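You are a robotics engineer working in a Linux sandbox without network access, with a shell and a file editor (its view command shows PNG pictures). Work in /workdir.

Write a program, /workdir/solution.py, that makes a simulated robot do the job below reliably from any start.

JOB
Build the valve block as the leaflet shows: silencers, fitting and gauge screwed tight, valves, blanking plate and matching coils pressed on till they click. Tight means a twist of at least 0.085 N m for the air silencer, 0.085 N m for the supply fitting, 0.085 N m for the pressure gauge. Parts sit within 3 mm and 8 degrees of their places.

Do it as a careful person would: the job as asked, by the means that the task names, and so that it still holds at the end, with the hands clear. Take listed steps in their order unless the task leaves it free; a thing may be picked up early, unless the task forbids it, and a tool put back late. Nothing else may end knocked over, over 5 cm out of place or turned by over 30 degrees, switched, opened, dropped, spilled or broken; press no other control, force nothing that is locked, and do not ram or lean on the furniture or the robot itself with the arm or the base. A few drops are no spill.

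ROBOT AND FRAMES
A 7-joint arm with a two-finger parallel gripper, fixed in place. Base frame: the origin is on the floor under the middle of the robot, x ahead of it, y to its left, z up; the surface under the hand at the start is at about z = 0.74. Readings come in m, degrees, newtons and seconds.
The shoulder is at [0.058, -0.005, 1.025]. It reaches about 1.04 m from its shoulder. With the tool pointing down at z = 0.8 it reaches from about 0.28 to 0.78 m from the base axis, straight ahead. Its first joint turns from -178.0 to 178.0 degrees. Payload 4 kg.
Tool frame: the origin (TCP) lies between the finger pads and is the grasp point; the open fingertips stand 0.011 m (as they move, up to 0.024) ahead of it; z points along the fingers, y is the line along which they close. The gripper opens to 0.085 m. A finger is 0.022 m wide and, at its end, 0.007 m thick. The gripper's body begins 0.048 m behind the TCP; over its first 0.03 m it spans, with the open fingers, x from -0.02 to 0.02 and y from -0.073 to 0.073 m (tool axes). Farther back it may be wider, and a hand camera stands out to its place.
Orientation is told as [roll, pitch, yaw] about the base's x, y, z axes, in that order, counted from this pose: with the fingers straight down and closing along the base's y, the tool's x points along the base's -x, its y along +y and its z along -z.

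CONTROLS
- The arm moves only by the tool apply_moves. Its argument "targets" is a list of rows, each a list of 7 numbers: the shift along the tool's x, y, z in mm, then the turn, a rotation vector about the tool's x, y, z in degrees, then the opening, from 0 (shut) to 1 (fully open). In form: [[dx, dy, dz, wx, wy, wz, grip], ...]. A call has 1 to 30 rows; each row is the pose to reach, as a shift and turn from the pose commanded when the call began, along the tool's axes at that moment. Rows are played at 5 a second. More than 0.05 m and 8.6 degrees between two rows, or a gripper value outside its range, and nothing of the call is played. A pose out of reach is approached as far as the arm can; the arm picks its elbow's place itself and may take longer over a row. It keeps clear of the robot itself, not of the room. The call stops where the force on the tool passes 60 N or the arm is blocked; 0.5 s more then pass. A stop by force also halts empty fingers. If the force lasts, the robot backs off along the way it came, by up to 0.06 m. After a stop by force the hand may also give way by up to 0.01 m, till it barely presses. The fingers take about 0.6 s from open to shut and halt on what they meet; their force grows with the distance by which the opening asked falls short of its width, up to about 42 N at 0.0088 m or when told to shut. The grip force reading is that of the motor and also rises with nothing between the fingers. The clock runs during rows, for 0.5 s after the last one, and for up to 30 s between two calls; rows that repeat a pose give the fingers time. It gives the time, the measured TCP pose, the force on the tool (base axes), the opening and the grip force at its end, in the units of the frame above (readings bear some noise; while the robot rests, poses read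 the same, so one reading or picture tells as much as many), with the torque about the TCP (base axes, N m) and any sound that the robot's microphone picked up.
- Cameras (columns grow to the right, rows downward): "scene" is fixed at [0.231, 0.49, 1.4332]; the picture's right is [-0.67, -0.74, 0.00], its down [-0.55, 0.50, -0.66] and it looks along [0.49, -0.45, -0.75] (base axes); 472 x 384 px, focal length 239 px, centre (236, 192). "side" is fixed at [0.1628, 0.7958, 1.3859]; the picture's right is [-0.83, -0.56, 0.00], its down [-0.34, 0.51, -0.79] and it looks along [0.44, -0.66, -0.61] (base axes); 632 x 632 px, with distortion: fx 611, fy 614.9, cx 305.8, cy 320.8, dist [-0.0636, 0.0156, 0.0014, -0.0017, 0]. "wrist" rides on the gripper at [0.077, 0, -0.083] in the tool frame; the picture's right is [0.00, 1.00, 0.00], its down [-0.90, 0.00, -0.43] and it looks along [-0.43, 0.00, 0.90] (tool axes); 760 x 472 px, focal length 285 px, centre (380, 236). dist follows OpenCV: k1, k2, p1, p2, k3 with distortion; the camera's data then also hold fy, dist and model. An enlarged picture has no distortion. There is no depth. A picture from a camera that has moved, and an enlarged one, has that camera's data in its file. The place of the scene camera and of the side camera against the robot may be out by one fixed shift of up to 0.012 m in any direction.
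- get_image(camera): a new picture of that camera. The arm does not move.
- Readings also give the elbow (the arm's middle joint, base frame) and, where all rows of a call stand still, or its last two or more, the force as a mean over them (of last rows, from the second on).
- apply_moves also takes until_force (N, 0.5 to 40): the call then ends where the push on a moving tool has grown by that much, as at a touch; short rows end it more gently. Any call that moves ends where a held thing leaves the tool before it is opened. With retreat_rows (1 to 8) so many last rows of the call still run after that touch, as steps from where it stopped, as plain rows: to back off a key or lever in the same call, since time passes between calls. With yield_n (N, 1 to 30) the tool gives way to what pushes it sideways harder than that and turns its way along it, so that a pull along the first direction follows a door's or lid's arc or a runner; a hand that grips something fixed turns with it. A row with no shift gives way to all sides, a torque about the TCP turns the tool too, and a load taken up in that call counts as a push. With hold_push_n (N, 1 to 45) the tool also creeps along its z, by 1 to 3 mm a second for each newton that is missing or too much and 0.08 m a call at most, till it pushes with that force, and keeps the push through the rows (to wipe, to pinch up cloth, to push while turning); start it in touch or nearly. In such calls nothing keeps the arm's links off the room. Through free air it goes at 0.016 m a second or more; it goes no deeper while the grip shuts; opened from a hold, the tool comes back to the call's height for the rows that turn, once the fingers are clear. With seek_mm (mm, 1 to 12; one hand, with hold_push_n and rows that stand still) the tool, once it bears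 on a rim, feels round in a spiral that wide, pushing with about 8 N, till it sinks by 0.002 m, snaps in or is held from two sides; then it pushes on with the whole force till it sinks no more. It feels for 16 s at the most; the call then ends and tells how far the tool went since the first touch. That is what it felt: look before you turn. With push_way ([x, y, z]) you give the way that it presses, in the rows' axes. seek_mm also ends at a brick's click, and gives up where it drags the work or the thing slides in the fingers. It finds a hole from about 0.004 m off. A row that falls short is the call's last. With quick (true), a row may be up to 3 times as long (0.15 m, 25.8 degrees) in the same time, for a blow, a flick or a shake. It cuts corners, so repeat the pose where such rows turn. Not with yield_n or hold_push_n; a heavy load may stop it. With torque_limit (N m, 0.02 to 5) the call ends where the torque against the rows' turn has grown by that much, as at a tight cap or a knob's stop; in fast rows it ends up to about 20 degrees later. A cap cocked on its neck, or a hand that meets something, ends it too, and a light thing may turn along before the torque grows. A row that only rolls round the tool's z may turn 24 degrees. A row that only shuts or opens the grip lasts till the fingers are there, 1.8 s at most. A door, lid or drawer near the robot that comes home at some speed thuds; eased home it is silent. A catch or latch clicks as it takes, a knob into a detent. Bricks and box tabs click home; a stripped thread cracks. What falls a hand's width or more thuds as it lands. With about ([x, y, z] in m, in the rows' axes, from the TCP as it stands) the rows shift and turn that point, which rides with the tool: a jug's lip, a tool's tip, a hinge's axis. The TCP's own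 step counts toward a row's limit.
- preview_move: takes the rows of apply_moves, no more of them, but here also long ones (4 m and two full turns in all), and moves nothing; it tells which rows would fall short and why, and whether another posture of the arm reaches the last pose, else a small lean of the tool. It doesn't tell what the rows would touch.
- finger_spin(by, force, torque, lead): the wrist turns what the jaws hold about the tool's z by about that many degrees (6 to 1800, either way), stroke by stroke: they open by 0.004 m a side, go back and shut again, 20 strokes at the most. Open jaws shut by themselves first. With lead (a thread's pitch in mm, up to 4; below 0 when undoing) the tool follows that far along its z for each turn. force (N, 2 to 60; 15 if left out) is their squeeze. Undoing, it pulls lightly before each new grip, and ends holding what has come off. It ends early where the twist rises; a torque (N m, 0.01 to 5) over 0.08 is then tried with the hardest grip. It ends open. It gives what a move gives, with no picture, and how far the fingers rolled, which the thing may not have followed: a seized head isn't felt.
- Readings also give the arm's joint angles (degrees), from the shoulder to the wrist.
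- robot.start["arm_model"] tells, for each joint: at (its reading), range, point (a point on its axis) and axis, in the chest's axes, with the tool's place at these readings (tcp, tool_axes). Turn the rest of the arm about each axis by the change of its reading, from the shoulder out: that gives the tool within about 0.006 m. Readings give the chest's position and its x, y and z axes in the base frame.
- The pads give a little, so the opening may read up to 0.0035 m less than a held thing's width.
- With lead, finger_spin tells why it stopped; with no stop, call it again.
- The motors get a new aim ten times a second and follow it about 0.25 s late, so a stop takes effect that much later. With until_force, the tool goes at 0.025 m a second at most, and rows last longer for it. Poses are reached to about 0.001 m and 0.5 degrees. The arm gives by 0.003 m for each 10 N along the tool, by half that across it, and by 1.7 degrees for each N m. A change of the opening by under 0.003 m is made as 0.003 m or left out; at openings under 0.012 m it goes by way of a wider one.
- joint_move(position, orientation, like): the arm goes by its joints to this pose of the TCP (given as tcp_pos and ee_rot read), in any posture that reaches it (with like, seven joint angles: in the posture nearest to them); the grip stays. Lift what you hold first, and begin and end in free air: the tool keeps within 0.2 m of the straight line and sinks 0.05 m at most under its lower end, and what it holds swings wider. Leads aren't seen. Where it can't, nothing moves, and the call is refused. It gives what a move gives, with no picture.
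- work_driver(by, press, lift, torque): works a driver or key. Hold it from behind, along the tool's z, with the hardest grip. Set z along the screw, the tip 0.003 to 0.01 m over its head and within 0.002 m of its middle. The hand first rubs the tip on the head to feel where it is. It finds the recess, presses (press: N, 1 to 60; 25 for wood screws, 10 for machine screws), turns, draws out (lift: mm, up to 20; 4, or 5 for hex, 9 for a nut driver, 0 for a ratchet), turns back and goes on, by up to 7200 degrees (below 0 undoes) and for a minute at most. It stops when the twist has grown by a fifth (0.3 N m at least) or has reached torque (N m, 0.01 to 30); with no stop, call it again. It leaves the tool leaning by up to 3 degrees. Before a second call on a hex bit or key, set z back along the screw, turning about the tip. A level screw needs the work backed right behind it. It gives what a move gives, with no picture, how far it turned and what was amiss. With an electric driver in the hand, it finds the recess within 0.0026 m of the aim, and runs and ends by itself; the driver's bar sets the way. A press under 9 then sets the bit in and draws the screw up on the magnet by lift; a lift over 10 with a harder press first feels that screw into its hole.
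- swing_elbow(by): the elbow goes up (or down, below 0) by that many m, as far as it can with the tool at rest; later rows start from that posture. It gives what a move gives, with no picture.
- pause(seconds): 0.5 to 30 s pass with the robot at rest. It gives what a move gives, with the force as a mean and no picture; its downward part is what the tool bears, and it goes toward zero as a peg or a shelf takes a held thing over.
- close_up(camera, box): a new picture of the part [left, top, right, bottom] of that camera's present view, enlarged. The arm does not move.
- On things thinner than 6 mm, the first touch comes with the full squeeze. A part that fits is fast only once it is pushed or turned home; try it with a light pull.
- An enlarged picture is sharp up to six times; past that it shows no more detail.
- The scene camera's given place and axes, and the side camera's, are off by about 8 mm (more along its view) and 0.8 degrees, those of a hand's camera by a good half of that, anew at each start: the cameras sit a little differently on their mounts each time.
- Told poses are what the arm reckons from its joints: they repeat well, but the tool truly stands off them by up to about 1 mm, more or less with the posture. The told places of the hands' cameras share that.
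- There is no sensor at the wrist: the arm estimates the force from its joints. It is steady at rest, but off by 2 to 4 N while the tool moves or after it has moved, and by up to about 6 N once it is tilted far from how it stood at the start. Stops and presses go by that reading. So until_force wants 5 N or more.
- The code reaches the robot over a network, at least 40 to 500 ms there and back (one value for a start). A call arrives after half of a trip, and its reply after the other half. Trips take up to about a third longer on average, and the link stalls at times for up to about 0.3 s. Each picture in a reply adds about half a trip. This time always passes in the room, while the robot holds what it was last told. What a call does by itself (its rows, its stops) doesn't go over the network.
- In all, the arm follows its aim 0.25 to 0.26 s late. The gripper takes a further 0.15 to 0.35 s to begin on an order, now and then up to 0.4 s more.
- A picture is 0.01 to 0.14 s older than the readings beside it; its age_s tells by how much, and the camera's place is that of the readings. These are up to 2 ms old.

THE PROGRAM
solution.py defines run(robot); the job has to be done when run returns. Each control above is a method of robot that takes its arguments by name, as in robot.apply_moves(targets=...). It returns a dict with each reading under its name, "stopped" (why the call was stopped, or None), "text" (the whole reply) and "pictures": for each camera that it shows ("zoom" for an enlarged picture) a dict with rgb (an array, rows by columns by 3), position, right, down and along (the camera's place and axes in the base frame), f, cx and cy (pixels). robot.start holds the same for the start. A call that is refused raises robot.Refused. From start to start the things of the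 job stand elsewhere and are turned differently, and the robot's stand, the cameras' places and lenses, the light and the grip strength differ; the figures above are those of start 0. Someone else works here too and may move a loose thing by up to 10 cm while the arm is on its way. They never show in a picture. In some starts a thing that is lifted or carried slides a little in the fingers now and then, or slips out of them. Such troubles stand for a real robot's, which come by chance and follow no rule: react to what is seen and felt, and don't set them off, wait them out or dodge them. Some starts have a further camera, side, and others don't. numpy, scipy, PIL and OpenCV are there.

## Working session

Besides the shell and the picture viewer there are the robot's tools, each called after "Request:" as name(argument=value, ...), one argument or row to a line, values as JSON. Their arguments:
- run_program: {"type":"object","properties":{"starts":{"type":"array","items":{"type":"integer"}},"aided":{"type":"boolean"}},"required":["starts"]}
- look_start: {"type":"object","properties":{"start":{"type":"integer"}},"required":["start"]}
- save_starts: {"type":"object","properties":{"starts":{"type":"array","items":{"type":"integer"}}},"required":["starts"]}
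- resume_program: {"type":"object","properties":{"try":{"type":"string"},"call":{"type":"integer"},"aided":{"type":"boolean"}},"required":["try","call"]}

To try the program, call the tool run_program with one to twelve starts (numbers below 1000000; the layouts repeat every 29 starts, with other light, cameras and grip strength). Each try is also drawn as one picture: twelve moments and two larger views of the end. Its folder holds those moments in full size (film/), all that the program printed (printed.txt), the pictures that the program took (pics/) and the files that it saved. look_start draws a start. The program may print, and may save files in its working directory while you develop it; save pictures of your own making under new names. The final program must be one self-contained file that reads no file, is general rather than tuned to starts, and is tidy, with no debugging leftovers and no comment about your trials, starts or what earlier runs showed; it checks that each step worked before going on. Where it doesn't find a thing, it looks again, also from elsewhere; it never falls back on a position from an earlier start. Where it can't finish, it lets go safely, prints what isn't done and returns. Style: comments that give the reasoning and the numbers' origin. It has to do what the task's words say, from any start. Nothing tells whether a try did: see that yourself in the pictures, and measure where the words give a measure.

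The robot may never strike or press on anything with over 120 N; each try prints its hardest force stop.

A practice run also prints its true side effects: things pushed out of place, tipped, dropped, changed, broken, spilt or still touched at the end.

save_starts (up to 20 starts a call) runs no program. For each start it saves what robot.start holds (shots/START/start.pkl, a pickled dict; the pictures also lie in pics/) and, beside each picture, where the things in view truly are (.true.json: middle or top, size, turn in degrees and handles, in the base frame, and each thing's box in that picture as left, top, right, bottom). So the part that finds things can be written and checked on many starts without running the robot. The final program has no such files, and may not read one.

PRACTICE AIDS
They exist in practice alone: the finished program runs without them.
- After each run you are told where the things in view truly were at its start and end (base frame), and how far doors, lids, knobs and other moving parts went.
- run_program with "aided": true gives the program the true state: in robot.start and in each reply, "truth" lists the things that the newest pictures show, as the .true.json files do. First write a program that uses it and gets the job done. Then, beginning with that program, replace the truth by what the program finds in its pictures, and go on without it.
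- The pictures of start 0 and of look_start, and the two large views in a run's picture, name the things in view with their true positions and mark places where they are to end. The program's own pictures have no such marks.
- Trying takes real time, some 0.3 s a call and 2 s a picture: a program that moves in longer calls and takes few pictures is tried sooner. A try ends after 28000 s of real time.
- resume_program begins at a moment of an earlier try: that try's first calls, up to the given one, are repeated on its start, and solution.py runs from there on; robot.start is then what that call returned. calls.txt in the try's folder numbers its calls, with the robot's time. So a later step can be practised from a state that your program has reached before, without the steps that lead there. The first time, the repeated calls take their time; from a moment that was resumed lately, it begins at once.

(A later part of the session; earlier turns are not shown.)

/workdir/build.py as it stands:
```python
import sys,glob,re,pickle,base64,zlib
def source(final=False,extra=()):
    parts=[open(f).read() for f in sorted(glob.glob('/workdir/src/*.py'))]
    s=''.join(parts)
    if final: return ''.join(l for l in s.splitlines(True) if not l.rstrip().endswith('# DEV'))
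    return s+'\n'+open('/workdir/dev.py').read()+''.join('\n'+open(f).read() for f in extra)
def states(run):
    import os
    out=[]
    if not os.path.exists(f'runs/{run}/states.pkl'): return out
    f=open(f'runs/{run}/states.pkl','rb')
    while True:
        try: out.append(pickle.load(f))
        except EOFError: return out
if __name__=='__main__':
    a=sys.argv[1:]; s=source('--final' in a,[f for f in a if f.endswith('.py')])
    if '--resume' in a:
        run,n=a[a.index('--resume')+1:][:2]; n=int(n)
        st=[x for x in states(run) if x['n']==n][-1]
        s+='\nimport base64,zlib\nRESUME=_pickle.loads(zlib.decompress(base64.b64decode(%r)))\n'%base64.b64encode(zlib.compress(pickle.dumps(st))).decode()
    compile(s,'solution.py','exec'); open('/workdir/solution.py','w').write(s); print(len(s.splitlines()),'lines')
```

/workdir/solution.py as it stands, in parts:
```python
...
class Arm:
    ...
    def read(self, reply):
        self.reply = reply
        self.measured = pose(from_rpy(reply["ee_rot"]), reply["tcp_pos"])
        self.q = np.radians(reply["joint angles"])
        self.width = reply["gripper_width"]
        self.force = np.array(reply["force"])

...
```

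```bash
cd /workdir && grep -E "INJECT|CAME|TROUBLE|^felt|^lowered|^screwed|^pressed|^pushed|== move|set down|until_force': 20" runs/043_start2010/log.txt | cut -c1-130 | awk '/INJECT/{p=7} /CAME|TROUBLE/{p=5} p>0{print; p--}'
```

```text
CAME? fitting holder False [ 0.4 -0.8 -1.2]
INJECT silencer 1 D
lowered silencer 1 manifold 8.5
felt 3.5 [-7.8 -2.1] drop 4.5
screwed silencer 1 2 1.5
== move silencer 2 -> None cost 1.4 lean 105 w 16 [0.6328 0.1429 0.7499]
lowered silencer 2 None 0.0
== move silencer 2 -> fitting holder cost 1.3 lean 45 w 16 [0.5133 0.3799 0.747 ]
CAME? fitting holder False [-0.1 -1.2 -2.1]
INJECT silencer 2 B
lowered silencer 2 manifold 4.8
felt 3.5 [-9.2 -0.5] drop 4.5
CAME? manifold False [-0.2  0.9 -2.4]
lowered silencer 2 manifold 5.9
felt 2.7 [-7.1 -3.6] drop 4.5
CAME? manifold False [ 0.1  0.  -2.2]
lowered silencer 2 manifold 2.8
felt 1.9 [-3.4 -0.2] drop 0.8
CAME? manifold True [ -0.3  -0.3 -14.7]
  #216 t=478.4 apply_moves 1 {'until_force': 20} p=[0.3995, 0.2918, 0.8176] r=[0.4, 0.0, -163.0] F=[-2.0, -1.4, 7.4] w=15.6 gf=34.
TROUBLE the manifold came along
== move silencer 2 -> None cost 3.8 lean 90 w 42 [0.5317 0.3191 0.7499]
lowered silencer 2 None 0.1
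== move silencer 2 -> fitting holder cost 1.3 lean 52 w 16 [0.5128 0.4396 0.7471]
lowered silencer 2 fitting holder 1.0
CAME? fitting holder False [-1.2 -0.5 -2.3]
lowered silencer 2 manifold 4.2
screwed silencer 2 2 0.6
== move fitting -> fitting holder cost 2.5 lean 52 w 20 [0.5121 0.3794 0.7505]
lowered fitting fitting holder -0.1
CAME? fitting holder False [-0.7 -1.6 -1.9]
INJECT fitting D
lowered fitting manifold 7.2
felt 3.5 [-5.  -7.3] drop 4.5
screwed fitting 2 0.7
== move gauge -> None cost 0.9 lean 75 w 40 [0.5953 0.2184 0.76  ]
lowered gauge None 0.1
== move gauge -> fitting holder cost 0.9 lean 45 w 40 [0.5128 0.3791 0.747 ]
CAME? fitting holder False [-1.  -1.1 -1.7]
INJECT gauge B
lowered gauge manifold 7.9
felt 4.1 [ 1.1 -3.6] drop 3.8
CAME? manifold True [ -1.3  -0.5 -15.7]
  #426 t=1014.1 apply_moves 1 {'until_force': 20} p=[0.4558, 0.2543, 0.8324] r=[0.9, 0.7, 139.5] F=[-2.6, -0.5, -3.2] w=40.4 gf=34
TROUBLE the manifold came along
screwed gauge 1 -2.7
== move blue valve -> None cost 1.9 lean 90 w 30 [0.5822 0.1885 0.75  ]
lowered blue valve None -0.3
== move blue valve -> valve holder cost 2.5 lean 52 w 76 [ 0.5781 -0.0262  0.7468]
CAME? valve holder False [-1.6  0.7 -3.4]
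INJECT blue valve D
lowered blue valve manifold 10.2
pressed blue valve 22 2.7 [-4.  -5.2 20.6] True
== move red valve -> None cost 1.7 lean 105 w 76 [0.566  0.2491 0.75  ]
lowered red valve None -0.5
== move red valve -> valve holder cost 2.7 lean 45 w 76 [ 0.5786 -0.0719  0.7469]
INJECT red valve E
lowered red valve valve holder 11.1
felt 0.1 [0.7 3.2] drop 7.9
== move red valve -> manifold cost 0.8 lean 0 w 76 [0.4603 0.1656 0.7639]
CAME? valve holder False [-1.2 -1.6 -3.5]
lowered red valve manifold 7.3
pressed red valve 22 -0.1 [-5.4 -3.3 19.6] True
== move yellow valve -> valve holder cost 3.6 lean 60 w 76 [ 0.5793 -0.0258  0.7471]
lowered yellow valve valve holder -0.8
CAME? valve holder False [-0.7 -0.4 -0.5]
INJECT yellow valve M
lowered yellow valve manifold 7.7
pressed yellow valve 22 7.4 [-6.5 -2.4 19. ] False
felt 7.3 [ 1. -0.] drop 0.2
pressed yellow valve 22 7.3 [-6.8 -1.2 21. ] False
CAME? manifold False [ 0.5 -1.  -3. ]
lowered yellow valve manifold 7.4
pressed yellow valve 22 7.3 [-5.9 -3.3 21.8] False
felt 7.3 [0.6 1.4] drop 0.2
pressed yellow valve 22 7.2 [-7.9 -3.5 21. ] False
CAME? manifold False [-2.6 -0.4 -3.4]
lowered yellow valve manifold 7.2
pressed yellow valve 22 6.9 [-8.1 -2.8 22. ] False
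pressed yellow valve 32 -7.3 [-8.6 -2.8 29.6] False
TROUBLE the yellow valve did not click
== move yellow valve -> manifold cost 0.9 lean 0 w 76 [0.4737 0.1279 0.764 ]
lowered yellow valve manifold 7.1
pressed yellow valve 22 2.6 [-7.  -2.2 20.9] False
pressed yellow valve 32 -9.1 [-11.4  -2.3  31.7] True
INJECT plate D
lowered plate manifold 10.8
pressed plate 22 10.5 [-5.2 -2.6 22.1] False
felt 3.5 [-4.2 -7.1] drop 4.5
pressed plate 22 2.4 [-6.  -2.7 20.9] True
== move blue coil -> blue valve cost 0.4 lean 0 w 25 [0.4678 0.2045 0.802 ]
INJECT blue coil D
lowered blue coil blue valve 4.6
pressed blue coil 22 3.3 [-4.3 -2.9 15.8] True
TROUBLE test over
```

```bash
cd /workdir && python3 build.py --final && python3 -m py_compile solution.py && cp solution.py keep/final_d.py && md5sum solution.py && diff keep/final_c.py solution.py; grep -nE "DEV|\blog\(|TRUTH|truth|pickle|RESUME" solution.py | head; awk 'length>140' solution.py | wc -l
```

```text
2209 lines
afe5c078bdba0972b8229db045cad0bf  solution.py
1849,1850c1849,1862
<     def draw_out(self, holder):
<         """Lift the held part out of its holder.  It is set upright first: a leaning one binds and takes the holder along."""
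---
>     def came_along(self, block):
>         """Whether a block hangs on the lifted part.
> 
>         The manifold shows by its weight, 9 N or more where the reading is off by 4; a light holder
>         by no longer lying where it did.
>         """
>         if block != holder_for(self.arm.held):
>             return self.arm.force[2] < -6
>         left = Guess(block, self.world.poses[block], FLAT)
>         fit([left], [self.camera.take_of(carry(left.T, left.shape.corners))], (4, 3, 2, 1.2, 0.8))
>         return left.seen > 0.1 and left.support < 0.45
> 
>     def draw_out(self, block):
>         """Lift the held part out of a block.  It is set upright first: a leaning one binds and takes the block along."""
1856,1860c1868,1870
<         self.back_off(0.022 * Z, speed=0.03)
<         left = Guess(holder, self.world.poses[holder], FLAT)
<         fit([left], [self.camera.take_of(carry(left.T, left.shape.corners))], (4, 3, 2, 1.2, 0.8))
<         if left.seen > 0.1 and left.support < 0.45:
<             arm.line(upright, until_force=7)
---
>         self.back_off((max(travel_in(arm.held, block), SHANK) + 14 * MM) * Z, speed=0.03)
>         if self.came_along(block):
>             arm.line(upright, until_force=20)       # more than the block's weight, which may drop off on the way
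1862c1872
<             raise Trouble(f"the {holder} came along")
---
>             raise Trouble(f"the {block} came along")
1930c1940
<     def feel_for_hole(self, T):
---
>     def feel_for_hole(self, move, T):
1933a1944
>         went = arm.reply.get("the tool went since the first touch", np.zeros(3))
1934a1946,1950
>         # A tool that strays well beyond the spiral drags the block, so the part is in by half its shank or more.
>         drop = max(-went[2], 4.5 * MM if np.hypot(*went[:2]) > 6 * MM else 0)
>         if drop > 3 * MM:       # that tells its height even if it has slid in the fingers unseen
>             slid = max(0, self.height(T) + drop - travel_in(move.name, move.block))
>             arm.hold = shifted(arm.hold, -slid * arm.measured[2, :3])
1953c1969
<             T = self.feel_for_hole(T)
---
>             T = self.feel_for_hole(move, T)
1956c1972
<             self.go_straight(shifted(T @ inverse(self.arm.hold), (travel_in(move.name, move.block) + Planner.HOVER) * Z), speed=0.06)
---
>             self.draw_out(move.block)
0
```

Request:
run_program(
  starts=[5020,5021,5022,5023,5024,5025,5026,5027,5028,5044],
)

```text
start 5020: the program ran to its end; ended at 1424 s after 638 calls; force stops 0; side effects: none; picture: runs/044_start5020/film.png
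truly, at the start (base frame, m): valve manifold middle [0.648, 0.02, 0.756], turned -90.0 degrees; air silencer middle [0.668, 0.277, 0.748], turned -177.0 degrees; air silencer middle [0.718, 0.324, 0.748], turned -36.0 degrees; supply fitting middle [0.511, 0.227, 0.749], turned 165.0 degrees; pressure gauge middle [0.797, 0.332, 0.76], turned -11.0 degrees; blue valve middle [0.624, -0.16, 0.779], turned -45.0 degrees; red valve middle [0.545, -0.22, 0.773], turned -4.0 degrees; yellow valve middle [0.527, 0.126, 0.75], turned -95.0 degrees; blanking plate middle [0.503, -0.058, 0.752], turned -39.0 degrees; blue solenoid coil middle [0.524, -0.418, 0.753], turned -148.0 degrees; red solenoid coil middle [0.738, -0.3, 0.753], turned -89.0 degrees; yellow solenoid coil middle [0.561, 0.04, 0.753], turned 96.0 degrees; fitting holder middle [0.593, 0.26, 0.747], turned -90.0 degrees
truly, at the end (base frame, m): valve manifold middle [0.649, 0.021, 0.756], turned -91.0 degrees; air silencer middle [0.677, 0.13, 0.785], turned 30.0 degrees; air silencer middle [0.625, 0.131, 0.785], turned 29.0 degrees; supply fitting middle [0.625, 0.081, 0.782], turned -1.0 degrees; pressure gauge middle [0.675, 0.08, 0.79], turned 106.0 degrees; blue valve middle [0.651, 0.034, 0.797], turned -91.0 degrees; red valve middle [0.651, -0.006, 0.797], turned -91.0 degrees; yellow valve middle [0.65, -0.047, 0.797], turned -91.0 degrees; blanking plate middle [0.649, -0.086, 0.776], turned -90.0 degrees; blue solenoid coil middle [0.673, 0.033, 0.815], turned -76.0 degrees; red solenoid coil middle [0.673, -0.007, 0.815], turned 158.0 degrees; yellow solenoid coil middle [0.672, -0.047, 0.815], turned 70.0 degrees; valve block leaflet middle [0.819, 0.018, 0.873], turned -88.0 degrees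; valve holder middle [0.631, -0.243, 0.747], turned -89.0 degrees
Looking again: the yellow valve slipped out of the fingers.
Looking again: the yellow valve does not sit right.
Looking again: the blue coil slipped out of the fingers.
The valve block is built.

start 5021: the program ran to its end; ended at 1435 s after 607 calls; force stops 0; side effects: none; picture: runs/044_start5021/film.png
truly, at the start (base frame, m): valve manifold middle [0.649, 0.166, 0.756], turned -93.0 degrees; air silencer middle [0.566, 0.502, 0.748], turned 61.0 degrees; air silencer middle [0.481, 0.313, 0.748], turned 3.0 degrees; supply fitting middle [0.556, 0.246, 0.749], turned 55.0 degrees; pressure gauge middle [0.47, 0.25, 0.76], turned 88.0 degrees; blue valve middle [0.473, 0.104, 0.75], turned -16.0 degrees; red valve middle [0.645, -0.223, 0.75], turned -48.0 degrees; yellow valve middle [0.531, -0.009, 0.75], turned 139.0 degrees; blanking plate middle [0.526, -0.105, 0.752], turned -121.0 degrees; blue solenoid coil middle [0.555, 0.112, 0.753], turned 46.0 degrees; red solenoid coil middle [0.736, -0.15, 0.753], turned 179.0 degrees; yellow solenoid coil middle [0.525, 0.195, 0.753], turned -103.0 degrees; valve holder middle [0.628, -0.095, 0.747], turned -90.0 degrees
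truly, at the end (base frame, m): valve manifold middle [0.649, 0.166, 0.756], turned -93.0 degrees; air silencer middle [0.682, 0.275, 0.785], turned 117.0 degrees; air silencer middle [0.63, 0.277, 0.785], turned 117.0 degrees; supply fitting middle [0.628, 0.228, 0.782], turned 117.0 degrees; pressure gauge middle [0.678, 0.225, 0.79], turned -133.0 degrees; blue valve middle [0.652, 0.179, 0.797], turned -93.0 degrees; red valve middle [0.65, 0.139, 0.796], turned -93.0 degrees; yellow valve middle [0.647, 0.099, 0.797], turned -93.0 degrees; blanking plate middle [0.645, 0.059, 0.776], turned -93.0 degrees; blue solenoid coil middle [0.674, 0.178, 0.815], turned 104.0 degrees; red solenoid coil middle [0.671, 0.138, 0.815], turned -153.0 degrees; yellow solenoid coil middle [0.669, 0.098, 0.815], turned -107.0 degrees; valve holder middle [0.628, -0.095, 0.747], turned -90.0 degrees; valve block leaflet middle [0.822, 0.167, 0.873], turned -90.0 degrees
The valve block is built.

start 5022: the program ran to its end; ended at 1586 s after 657 calls; force stops 0; side effects: none; picture: runs/044_start5022/film.png
truly, at the start (base frame, m): valve manifold middle [0.412, 0.5, 0.756], turned -44.0 degrees; air silencer middle [0.232, 0.52, 0.748], turned 85.0 degrees; air silencer middle [0.307, 0.417, 0.748], turned -84.0 degrees; supply fitting middle [0.151, 0.753, 0.749], turned 57.0 degrees; pressure gauge middle [0.232, 0.713, 0.76], turned 153.0 degrees; blue valve middle [0.669, 0.188, 0.754], turned -64.0 degrees; red valve middle [0.576, 0.09, 0.75], turned 62.0 degrees; yellow valve middle [0.642, 0.326, 0.755], turned 63.0 degrees; blanking plate middle [0.367, 0.394, 0.752], turned -40.0 degrees; blue solenoid coil middle [0.228, 0.431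, 0.753], turned 141.0 degrees; red solenoid coil middle [0.459, 0.24, 0.753], turned 144.0 degrees; yellow solenoid coil middle [0.377, 0.316, 0.753], turned -159.0 degrees; fitting holder middle [0.2, 0.639, 0.747], turned -45.0 degrees; valve block leaflet middle [0.516, 0.642, 0.873], turned -47.0 degrees; valve holder middle [0.6, 0.274, 0.747], turned -36.0 degrees
truly, at the end (base frame, m): valve manifold middle [0.413, 0.5, 0.756], turned -44.0 degrees; air silencer middle [0.353, 0.596, 0.785], turned 139.0 degrees; air silencer middle [0.317, 0.558, 0.785], turned -104.0 degrees; supply fitting middle [0.353, 0.524, 0.782], turned 136.0 degrees; pressure gauge middle [0.387, 0.56, 0.79], turned -64.0 degrees; blue valve middle [0.405, 0.511, 0.797], turned -44.0 degrees; red valve middle [0.434, 0.483, 0.797], turned -44.0 degrees; yellow valve middle [0.463, 0.455, 0.797], turned -44.0 degrees; blanking plate middle [0.491, 0.427, 0.776], turned -44.0 degrees; blue solenoid coil middle [0.42, 0.526, 0.815], turned 151.0 degrees; red solenoid coil middle [0.449, 0.499, 0.815], turned 168.0 degrees; yellow solenoid coil middle [0.478, 0.472, 0.815], turned -144.0 degrees; valve holder middle [0.6, 0.273, 0.747], turned -36.0 degrees; valve block leaflet middle [0.516, 0.642, 0.873], turned -47.0 degrees
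Looking again: the blue valve did not click.
The valve block is built.

start 5023: the program ran to its end; ended at 1457 s after 613 calls; force stops 0; side effects: none; picture: runs/044_start5023/film.png
truly, at the start (base frame, m): valve manifold middle [0.648, 0.15, 0.756], turned -87.0 degrees; air silencer middle [0.508, 0.222, 0.748], turned -79.0 degrees; air silencer middle [0.496, 0.411, 0.748], turned -7.0 degrees; supply fitting middle [0.482, 0.079, 0.749], turned -57.0 degrees; pressure gauge middle [0.534, 0.151, 0.76], turned -107.0 degrees; blue valve middle [0.706, -0.124, 0.751], turned -20.0 degrees; red valve middle [0.628, -0.262, 0.755], turned -91.0 degrees; yellow valve middle [0.53, -0.008, 0.75], turned 167.0 degrees; blanking plate middle [0.49, -0.149, 0.752], turned 17.0 degrees; blue solenoid coil middle [0.517, -0.293, 0.753], turned -87.0 degrees; red solenoid coil middle [0.541, -0.225, 0.753], turned 113.0 degrees; yellow solenoid coil middle [0.783, -0.27, 0.753], turned -120.0 degrees; blue module box middle [0.343, -0.585, 0.753], turned -92.0 degrees; red module box middle [0.443, -0.585, 0.753], turned -88.0 degrees
truly, at the end (base frame, m): valve manifold middle [0.65, 0.151, 0.756], turned -87.0 degrees; air silencer middle [0.671, 0.263, 0.785], turned 125.0 degrees; air silencer middle [0.62, 0.26, 0.785], turned 122.0 degrees; supply fitting middle [0.622, 0.21, 0.782], turned 153.0 degrees; pressure gauge middle [0.672, 0.213, 0.79], turned -127.0 degrees; blue valve middle [0.651, 0.164, 0.796], turned -87.0 degrees; red valve middle [0.653, 0.124, 0.797], turned -87.0 degrees; yellow valve middle [0.655, 0.085, 0.797], turned -87.0 degrees; blanking plate middle [0.657, 0.045, 0.776], turned 93.0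 degrees; blue solenoid coil middle [0.673, 0.165, 0.815], turned -23.0 degrees; red solenoid coil middle [0.675, 0.126, 0.815], turned 150.0 degrees; yellow solenoid coil middle [0.677, 0.086, 0.815], turned -140.0 degrees; valve holder middle [0.628, -0.145, 0.747], turned -90.0 degrees; valve block leaflet middle [0.822, 0.147, 0.873], turned -90.0 degrees
Looking again: the blue valve slipped out of the fingers.
The valve block is built.

start 5024: the program ran to its end; ended at 1595 s after 629 calls; force stops 0; side effects: none; picture: runs/044_start5024/film.png
truly, at the start (base frame, m): valve manifold middle [0.666, 0.146, 0.756], turned -90.0 degrees; air silencer middle [0.541, 0.372, 0.748], turned -102.0 degrees; air silencer middle [0.496, 0.208, 0.748], turned -57.0 degrees; supply fitting middle [0.552, 0.283, 0.749], turned 127.0 degrees; pressure gauge middle [0.572, 0.199, 0.76], turned -15.0 degrees; blue valve middle [0.853, -0.155, 0.75], turned 42.0 degrees; red valve middle [0.545, -0.206, 0.75], turned -9.0 degrees; yellow valve middle [0.546, -0.104, 0.75], turned -169.0 degrees; blanking plate middle [0.76, -0.301, 0.752], turned -22.0 degrees; blue solenoid coil middle [0.568, 0.109, 0.753], turned 39.0 degrees; red solenoid coil middle [0.549, 0.035, 0.753], turned -6.0 degrees; yellow solenoid coil middle [0.547, -0.028, 0.753], turned 97.0 degrees; fitting holder middle [0.643, 0.36, 0.747], turned -90.0 degrees
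truly, at the end (base frame, m): valve manifold middle [0.666, 0.146, 0.756], turned -90.0 degrees; air silencer middle [0.642, 0.257, 0.785], turned 123.0 degrees; air silencer middle [0.694, 0.256, 0.785], turned 119.0 degrees; supply fitting middle [0.642, 0.207, 0.782], turned 180.0 degrees; pressure gauge middle [0.692, 0.206, 0.79], turned 168.0 degrees; blue valve middle [0.668, 0.159, 0.797], turned -90.0 degrees; red valve middle [0.668, 0.119, 0.797], turned -90.0 degrees; yellow valve middle [0.668, 0.08, 0.797], turned -90.0 degrees; blanking plate middle [0.667, 0.039, 0.776], turned -90.0 degrees; blue solenoid coil middle [0.69, 0.159, 0.815], turned 15.0 degrees; red solenoid coil middle [0.69, 0.119, 0.815], turned -2.0 degrees; yellow solenoid coil middle [0.69, 0.079, 0.815], turned 97.0 degrees; valve block leaflet middle [0.852, 0.202, 0.873], turned -85.0 degrees; valve holder middle [0.678, -0.145, 0.747], turned -90.0 degrees; fitting holder middle [0.642, 0.363, 0.747], turned -91.0 degrees
Looking again: the plate is not as it was.
The valve block is built.

start 5025: the program ran to its end; ended at 1246 s after 580 calls; force stops 0; side effects: none; picture: runs/044_start5025/film.png
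truly, at the start (base frame, m): valve manifold middle [0.649, 0.119, 0.756], turned -92.0 degrees; air silencer middle [0.479, 0.131, 0.748], turned 108.0 degrees; air silencer middle [0.465, 0.059, 0.748], turned 7.0 degrees; supply fitting middle [0.544, 0.476, 0.749], turned 53.0 degrees; pressure gauge middle [0.512, 0.214, 0.76], turned 155.0 degrees; blue valve middle [0.511, -0.253, 0.75], turned -52.0 degrees; red valve middle [0.53, -0.133, 0.75], turned 57.0 degrees; yellow valve middle [0.637, -0.34, 0.75], turned -62.0 degrees; blanking plate middle [0.778, -0.2, 0.752], turned 148.0 degrees; blue solenoid coil middle [0.488, -0.008, 0.753], turned 37.0 degrees; red solenoid coil middle [0.554, 0.108, 0.753], turned -149.0 degrees; yellow solenoid coil middle [0.568, 0.029, 0.753], turned 6.0 degrees
truly, at the end (base frame, m): valve manifold middle [0.65, 0.118, 0.756], turned -92.0 degrees; air silencer middle [0.681, 0.227, 0.785], turned 118.0 degrees; air silencer middle [0.629, 0.229, 0.785], turned 118.0 degrees; supply fitting middle [0.627, 0.179, 0.782], turned 27.0 degrees; pressure gauge middle [0.677, 0.177, 0.79], turned -19.0 degrees; blue valve middle [0.652, 0.131, 0.796], turned -92.0 degrees; red valve middle [0.651, 0.092, 0.797], turned -92.0 degrees; yellow valve middle [0.649, 0.051, 0.797], turned -92.0 degrees; blanking plate middle [0.648, 0.011, 0.776], turned 88.0 degrees; blue solenoid coil middle [0.674, 0.131, 0.815], turned 38.0 degrees; red solenoid coil middle [0.673, 0.091, 0.815], turned -171.0 degrees; yellow solenoid coil middle [0.671, 0.051, 0.815], turned -51.0 degrees; valve block leaflet middle [0.817, 0.097, 0.873], turned -91.0 degrees; valve holder middle [0.627, -0.145, 0.747], turned -90.0 degrees; fitting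 holder middle [0.592, 0.36, 0.747], turned -90.0 degrees
The valve block is built.

start 5026: the program ran to its end; ended at 1432 s after 685 calls; force stops 0; side effects: none; picture: runs/044_start5026/film.png
truly, at the start (base frame, m): valve manifold middle [0.476, 0.198, 0.756], turned -78.0 degrees; air silencer middle [0.623, 0.322, 0.748], turned 155.0 degrees; air silencer middle [0.424, 0.382, 0.748], turned 54.0 degrees; supply fitting middle [0.586, 0.221, 0.749], turned -118.0 degrees; pressure gauge middle [0.592, 0.511, 0.755], turned 91.0 degrees; blue valve middle [0.484, 0.006, 0.75], turned -6.0 degrees; red valve middle [0.437, -0.121, 0.75], turned 167.0 degrees; yellow valve middle [0.607, 0.069, 0.75], turned -132.0 degrees; blanking plate middle [0.499, -0.137, 0.752], turned -2.0 degrees; blue solenoid coil middle [0.551, -0.243, 0.753], turned 77.0 degrees; red solenoid coil middle [0.638, -0.238, 0.753], turned 18.0 degrees; yellow solenoid coil middle [0.391, -0.021, 0.753], turned 0.0 degrees; valve holder middle [0.578, -0.095, 0.747], turned -90.0 degrees; valve block leaflet middle [0.776, 0.179, 0.873], turned -90.0 degrees
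truly, at the end (base frame, m): valve manifold middle [0.476, 0.198, 0.756], turned -78.0 degrees; air silencer middle [0.481, 0.311, 0.785], turned 137.0 degrees; air silencer middle [0.43, 0.3, 0.785], turned 136.0 degrees; supply fitting middle [0.44, 0.252, 0.782], turned 42.0 degrees; pressure gauge middle [0.489, 0.262, 0.79], turned 74.0 degrees; blue valve middle [0.475, 0.211, 0.796], turned -78.0 degrees; red valve middle [0.484, 0.172, 0.796], turned -78.0 degrees; yellow valve middle [0.492, 0.133, 0.796], turned -78.0 degrees; blanking plate middle [0.5, 0.093, 0.776], turned 102.0 degrees; blue solenoid coil middle [0.497, 0.215, 0.815], turned 175.0 degrees; red solenoid coil middle [0.505, 0.176, 0.815], turned 56.0 degrees; yellow solenoid coil middle [0.513, 0.137, 0.815], turned 33.0 degrees; valve holder middle [0.578, -0.095, 0.747], turned -90.0 degrees; valve block leaflet middle [0.776, 0.179, 0.873], turned -90.0 degrees
Looking again: the gauge did not come tight.
The valve block is built.

start 5027: the program ran to its end; ended at 1507 s after 704 calls; force stops 0; side effects: none; picture: runs/044_start5027/film.png
truly, at the start (base frame, m): valve manifold middle [0.734, 0.058, 0.756], turned -89.0 degrees; air silencer middle [0.632, 0.075, 0.748], turned -155.0 degrees; air silencer middle [0.587, 0.317, 0.748], turned 144.0 degrees; supply fitting middle [0.574, 0.082, 0.749], turned 91.0 degrees; pressure gauge middle [0.644, -0.018, 0.76], turned -81.0 degrees; blue valve middle [0.604, -0.323, 0.75], turned -156.0 degrees; red valve middle [0.725, -0.297, 0.757], turned -89.0 degrees; yellow valve middle [0.59, 0.184, 0.75], turned 78.0 degrees; blanking plate middle [0.872, -0.304, 0.752], turned 51.0 degrees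; blue solenoid coil middle [0.576, -0.092, 0.753], turned 34.0 degrees; red solenoid coil middle [0.595, -0.235, 0.753], turned -115.0 degrees; yellow solenoid coil middle [0.584, -0.168, 0.753], turned -151.0 degrees; valve holder middle [0.728, -0.195, 0.747], turned -90.0 degrees
truly, at the end (base frame, m): valve manifold middle [0.736, 0.058, 0.756], turned -89.0 degrees; air silencer middle [0.761, 0.169, 0.785], turned 123.0 degrees; air silencer middle [0.709, 0.168, 0.785], turned 91.0 degrees; supply fitting middle [0.71, 0.118, 0.782], turned 122.0 degrees; pressure gauge middle [0.76, 0.119, 0.79], turned -135.0 degrees; blue valve middle [0.737, 0.071, 0.796], turned -89.0 degrees; red valve middle [0.738, 0.031, 0.796], turned -89.0 degrees; yellow valve middle [0.739, -0.009, 0.796], turned -89.0 degrees; blanking plate middle [0.739, -0.049, 0.776], turned 91.0 degrees; blue solenoid coil middle [0.759, 0.072, 0.815], turned 67.0 degrees; red solenoid coil middle [0.76, 0.032, 0.815], turned -82.0 degrees; yellow solenoid coil middle [0.761, -0.008, 0.815], turned -121.0 degrees; valve holder middle [0.728, -0.194, 0.747], turned -90.0 degrees; valve block leaflet middle [0.912, 0.115, 0.873], turned -93.0 degrees
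Looking again: the silencer 2 slipped out of the fingers.
Looking again: the silencer 2 was not gripped as planned.
Looking again: the gauge slipped out of the fingers.
The valve block is built.

start 5028: the program ran to its end; ended at 1393 s after 580 calls; force stops 0; side effects: none; picture: runs/044_start5028/film.png
truly, at the start (base frame, m): valve manifold middle [0.655, 0.21, 0.756], turned -89.0 degrees; air silencer middle [0.506, 0.377, 0.748], turned 12.0 degrees; air silencer middle [0.723, 0.527, 0.748], turned 173.0 degrees; supply fitting middle [0.607, 0.391, 0.749], turned 157.0 degrees; pressure gauge middle [0.512, 0.278, 0.76], turned 10.0 degrees; blue valve middle [0.56, 0.09, 0.75], turned -171.0 degrees; red valve middle [0.489, -0.195, 0.75], turned 92.0 degrees; yellow valve middle [0.712, -0.054, 0.773], turned 162.0 degrees; blanking plate middle [0.465, 0.101, 0.752], turned 65.0 degrees; blue solenoid coil middle [0.714, -0.133, 0.753], turned -159.0 degrees; red solenoid coil middle [0.477, -0.107, 0.753], turned 31.0 degrees; yellow solenoid coil middle [0.519, 0.186, 0.753], turned -50.0 degrees
truly, at the end (base frame, m): valve manifold middle [0.656, 0.211, 0.756], turned -89.0 degrees; air silencer middle [0.682, 0.321, 0.785], turned 123.0 degrees; air silencer middle [0.63, 0.321, 0.785], turned 125.0 degrees; supply fitting middle [0.631, 0.271, 0.782], turned 31.0 degrees; pressure gauge middle [0.681, 0.271, 0.79], turned 165.0 degrees; blue valve middle [0.658, 0.224, 0.797], turned -89.0 degrees; red valve middle [0.658, 0.184, 0.796], turned -89.0 degrees; yellow valve middle [0.658, 0.144, 0.796], turned -89.0 degrees; blanking plate middle [0.658, 0.104, 0.776], turned 91.0 degrees; blue solenoid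 coil middle [0.68, 0.224, 0.815], turned -176.0 degrees; red solenoid coil middle [0.68, 0.184, 0.815], turned 63.0 degrees; yellow solenoid coil middle [0.68, 0.144, 0.815], turned -74.0 degrees; valve holder middle [0.628, -0.045, 0.747], turned -90.0 degrees; valve block leaflet middle [0.818, 0.224, 0.873], turned -90.0 degrees; fitting holder middle [0.606, 0.466, 0.747], turned -95.0 degrees
The valve block is built.

start 5044: the program ran to its end; ended at 1513 s after 616 calls; force stops 0; side effects: none; picture: runs/044_start5044/film.png
truly, at the start (base frame, m): valve manifold middle [0.701, 0.012, 0.756], turned -89.0 degrees; air silencer middle [0.704, 0.36, 0.748], turned -52.0 degrees; air silencer middle [0.602, 0.046, 0.748], turned -149.0 degrees; supply fitting middle [0.726, 0.234, 0.749], turned 164.0 degrees; pressure gauge middle [0.543, 0.115, 0.76], turned 148.0 degrees; blue valve middle [0.579, -0.054, 0.75], turned 31.0 degrees; red valve middle [0.535, -0.418, 0.75], turned 142.0 degrees; yellow valve middle [0.493, -0.023, 0.75], turned -122.0 degrees; blanking plate middle [0.681, -0.254, 0.759], turned -86.0 degrees; blue solenoid coil middle [0.774, -0.287, 0.753], turned 133.0 degrees; red solenoid coil middle [0.517, -0.141, 0.753], turned 134.0 degrees; yellow solenoid coil middle [0.577, -0.18, 0.753], turned -53.0 degrees; fitting holder middle [0.643, 0.26, 0.747], turned -90.0 degrees
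truly, at the end (base frame, m): valve manifold middle [0.7, 0.013, 0.756], turned -90.0 degrees; air silencer middle [0.675, 0.123, 0.785], turned 30.0 degrees; air silencer middle [0.727, 0.122, 0.785], turned 91.0 degrees; supply fitting middle [0.675, 0.073, 0.782], turned 0.0 degrees; pressure gauge middle [0.725, 0.072, 0.79], turned 114.0 degrees; blue valve middle [0.702, 0.026, 0.797], turned -90.0 degrees; red valve middle [0.701, -0.014, 0.796], turned -90.0 degrees; yellow valve middle [0.701, -0.054, 0.796], turned -90.0 degrees; blanking plate middle [0.701, -0.094, 0.776], turned -90.0 degrees; blue solenoid coil middle [0.724, 0.025, 0.815], turned -165.0 degrees; red solenoid coil middle [0.723, -0.015, 0.815], turned 168.0 degrees; yellow solenoid coil middle [0.723, -0.055, 0.815], turned -78.0 degrees; valve block leaflet middle [0.864, 0.013, 0.873], turned -90.0 degrees; valve holder middle [0.682, -0.277, 0.747], turned -86.0 degrees
Looking again: the silencer 2 is not as it was.
The valve block is built.
```

```bash
cd /workdir
python3 - <<'EOF'
import re
s=open('chk.py').read()
new='''D={
5020:((.649,.021,-91),[(.677,.13,.785),(.625,.131,.785),(.625,.081,.782),(.675,.08,.79),(.651,.034,.797),(.651,-.006,.797),(.65,-.047,.797),(.649,-.086,.776),(.673,.033,.815),(.673,-.007,.815),(.672,-.047,.815)]),
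5021:((.649,.166,-93),[(.682,.275,.785),(.63,.277,.785),(.628,.228,.782),(.678,.225,.79),(.652,.179,.797),(.65,.139,.796),(.647,.099,.797),(.645,.059,.776),(.674,.178,.815),(.671,.138,.815),(.669,.098,.815)]),
5022:((.413,.5,-44),[(.353,.596,.785),(.317,.558,.785),(.353,.524,.782),(.387,.56,.79),(.405,.511,.797),(.434,.483,.797),(.463,.455,.797),(.491,.427,.776),(.42,.526,.815),(.449,.499,.815),(.478,.472,.815)]),
5023:((.65,.151,-87),[(.671,.263,.785),(.62,.26,.785),(.622,.21,.782),(.672,.213,.79),(.651,.164,.796),(.653,.124,.797),(.655,.085,.797),(.657,.045,.776),(.673,.165,.815),(.675,.126,.815),(.677,.086,.815)]),
5024:((.666,.146,-90),[(.642,.257,.785),(.694,.256,.785),(.642,.207,.782),(.692,.206,.79),(.668,.159,.797),(.668,.119,.797),(.668,.08,.797),(.667,.039,.776),(.69,.159,.815),(.69,.119,.815),(.69,.079,.815)]),
5025:((.65,.118,-92),[(.681,.227,.785),(.629,.229,.785),(.627,.179,.782),(.677,.177,.79),(.652,.131,.796),(.651,.092,.797),(.649,.051,.797),(.648,.011,.776),(.674,.131,.815),(.673,.091,.815),(.671,.051,.815)]),
5026:((.476,.198,-78),[(.481,.311,.785),(.43,.3,.785),(.44,.252,.782),(.489,.262,.79),(.475,.211,.796),(.484,.172,.796),(.492,.133,.796),(.5,.093,.776),(.497,.215,.815),(.505,.176,.815),(.513,.137,.815)]),
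5027:((.736,.058,-89),[(.761,.169,.785),(.709,.168,.785),(.71,.118,.782),(.76,.119,.79),(.737,.071,.796),(.738,.031,.796),(.739,-.009,.796),(.739,-.049,.776),(.759,.072,.815),(.76,.032,.815),(.761,-.008,.815)]),
5028:((.656,.211,-89),[(.682,.321,.785),(.63,.321,.785),(.631,.271,.782),(.681,.271,.79),(.658,.224,.797),(.658,.184,.796),(.658,.144,.796),(.658,.104,.776),(.68,.224,.815),(.68,.184,.815),(.68,.144,.815)]),
5044:((.7,.013,-90),[(.675,.123,.785),(.727,.122,.785),(.675,.073,.782),(.725,.072,.79),(.702,.026,.797),(.701,-.014,.796),(.701,-.054,.796),(.701,-.094,.776),(.724,.025,.815),(.723,-.015,.815),(.723,-.055,.815)]),
}
for s'''
open('chk.py','w').write(re.sub(r'D=\{.*?\}\nfor s',lambda m:new,s,flags=re.S))
EOF
python3 chk.py; md5sum solution.py
```

```text
5020 common offset [0.5 1.8 0. ] max dev [0.6 1.7 0.5]
5021 common offset [-0.1  1.6  0. ] max dev [0.7 0.8 0.5]
5022 common offset [-0.1  1.7  0. ] max dev [0.7 1.3 0.5]
5023 common offset [-0.7  1.6  0. ] max dev [0.9 0.7 0.5]
5024 common offset [-0.  2.  0.] max dev [1.  1.  0.5]
5025 common offset [-0.2  1.3  0. ] max dev [0.9 0.6 0.5]
5026 common offset [0.4 2.  0. ] max dev [0.7 0.5 0.5]
5027 common offset [-0.5  1.2  0. ] max dev [0.5 0.6 0.5]
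5028 common offset [0.  1.9 0. ] max dev [0.5 1.8 0.5]
5044 common offset [0. 1. 0.] max dev [1.  1.  0.5]
afe5c078bdba0972b8229db045cad0bf  solution.py
```

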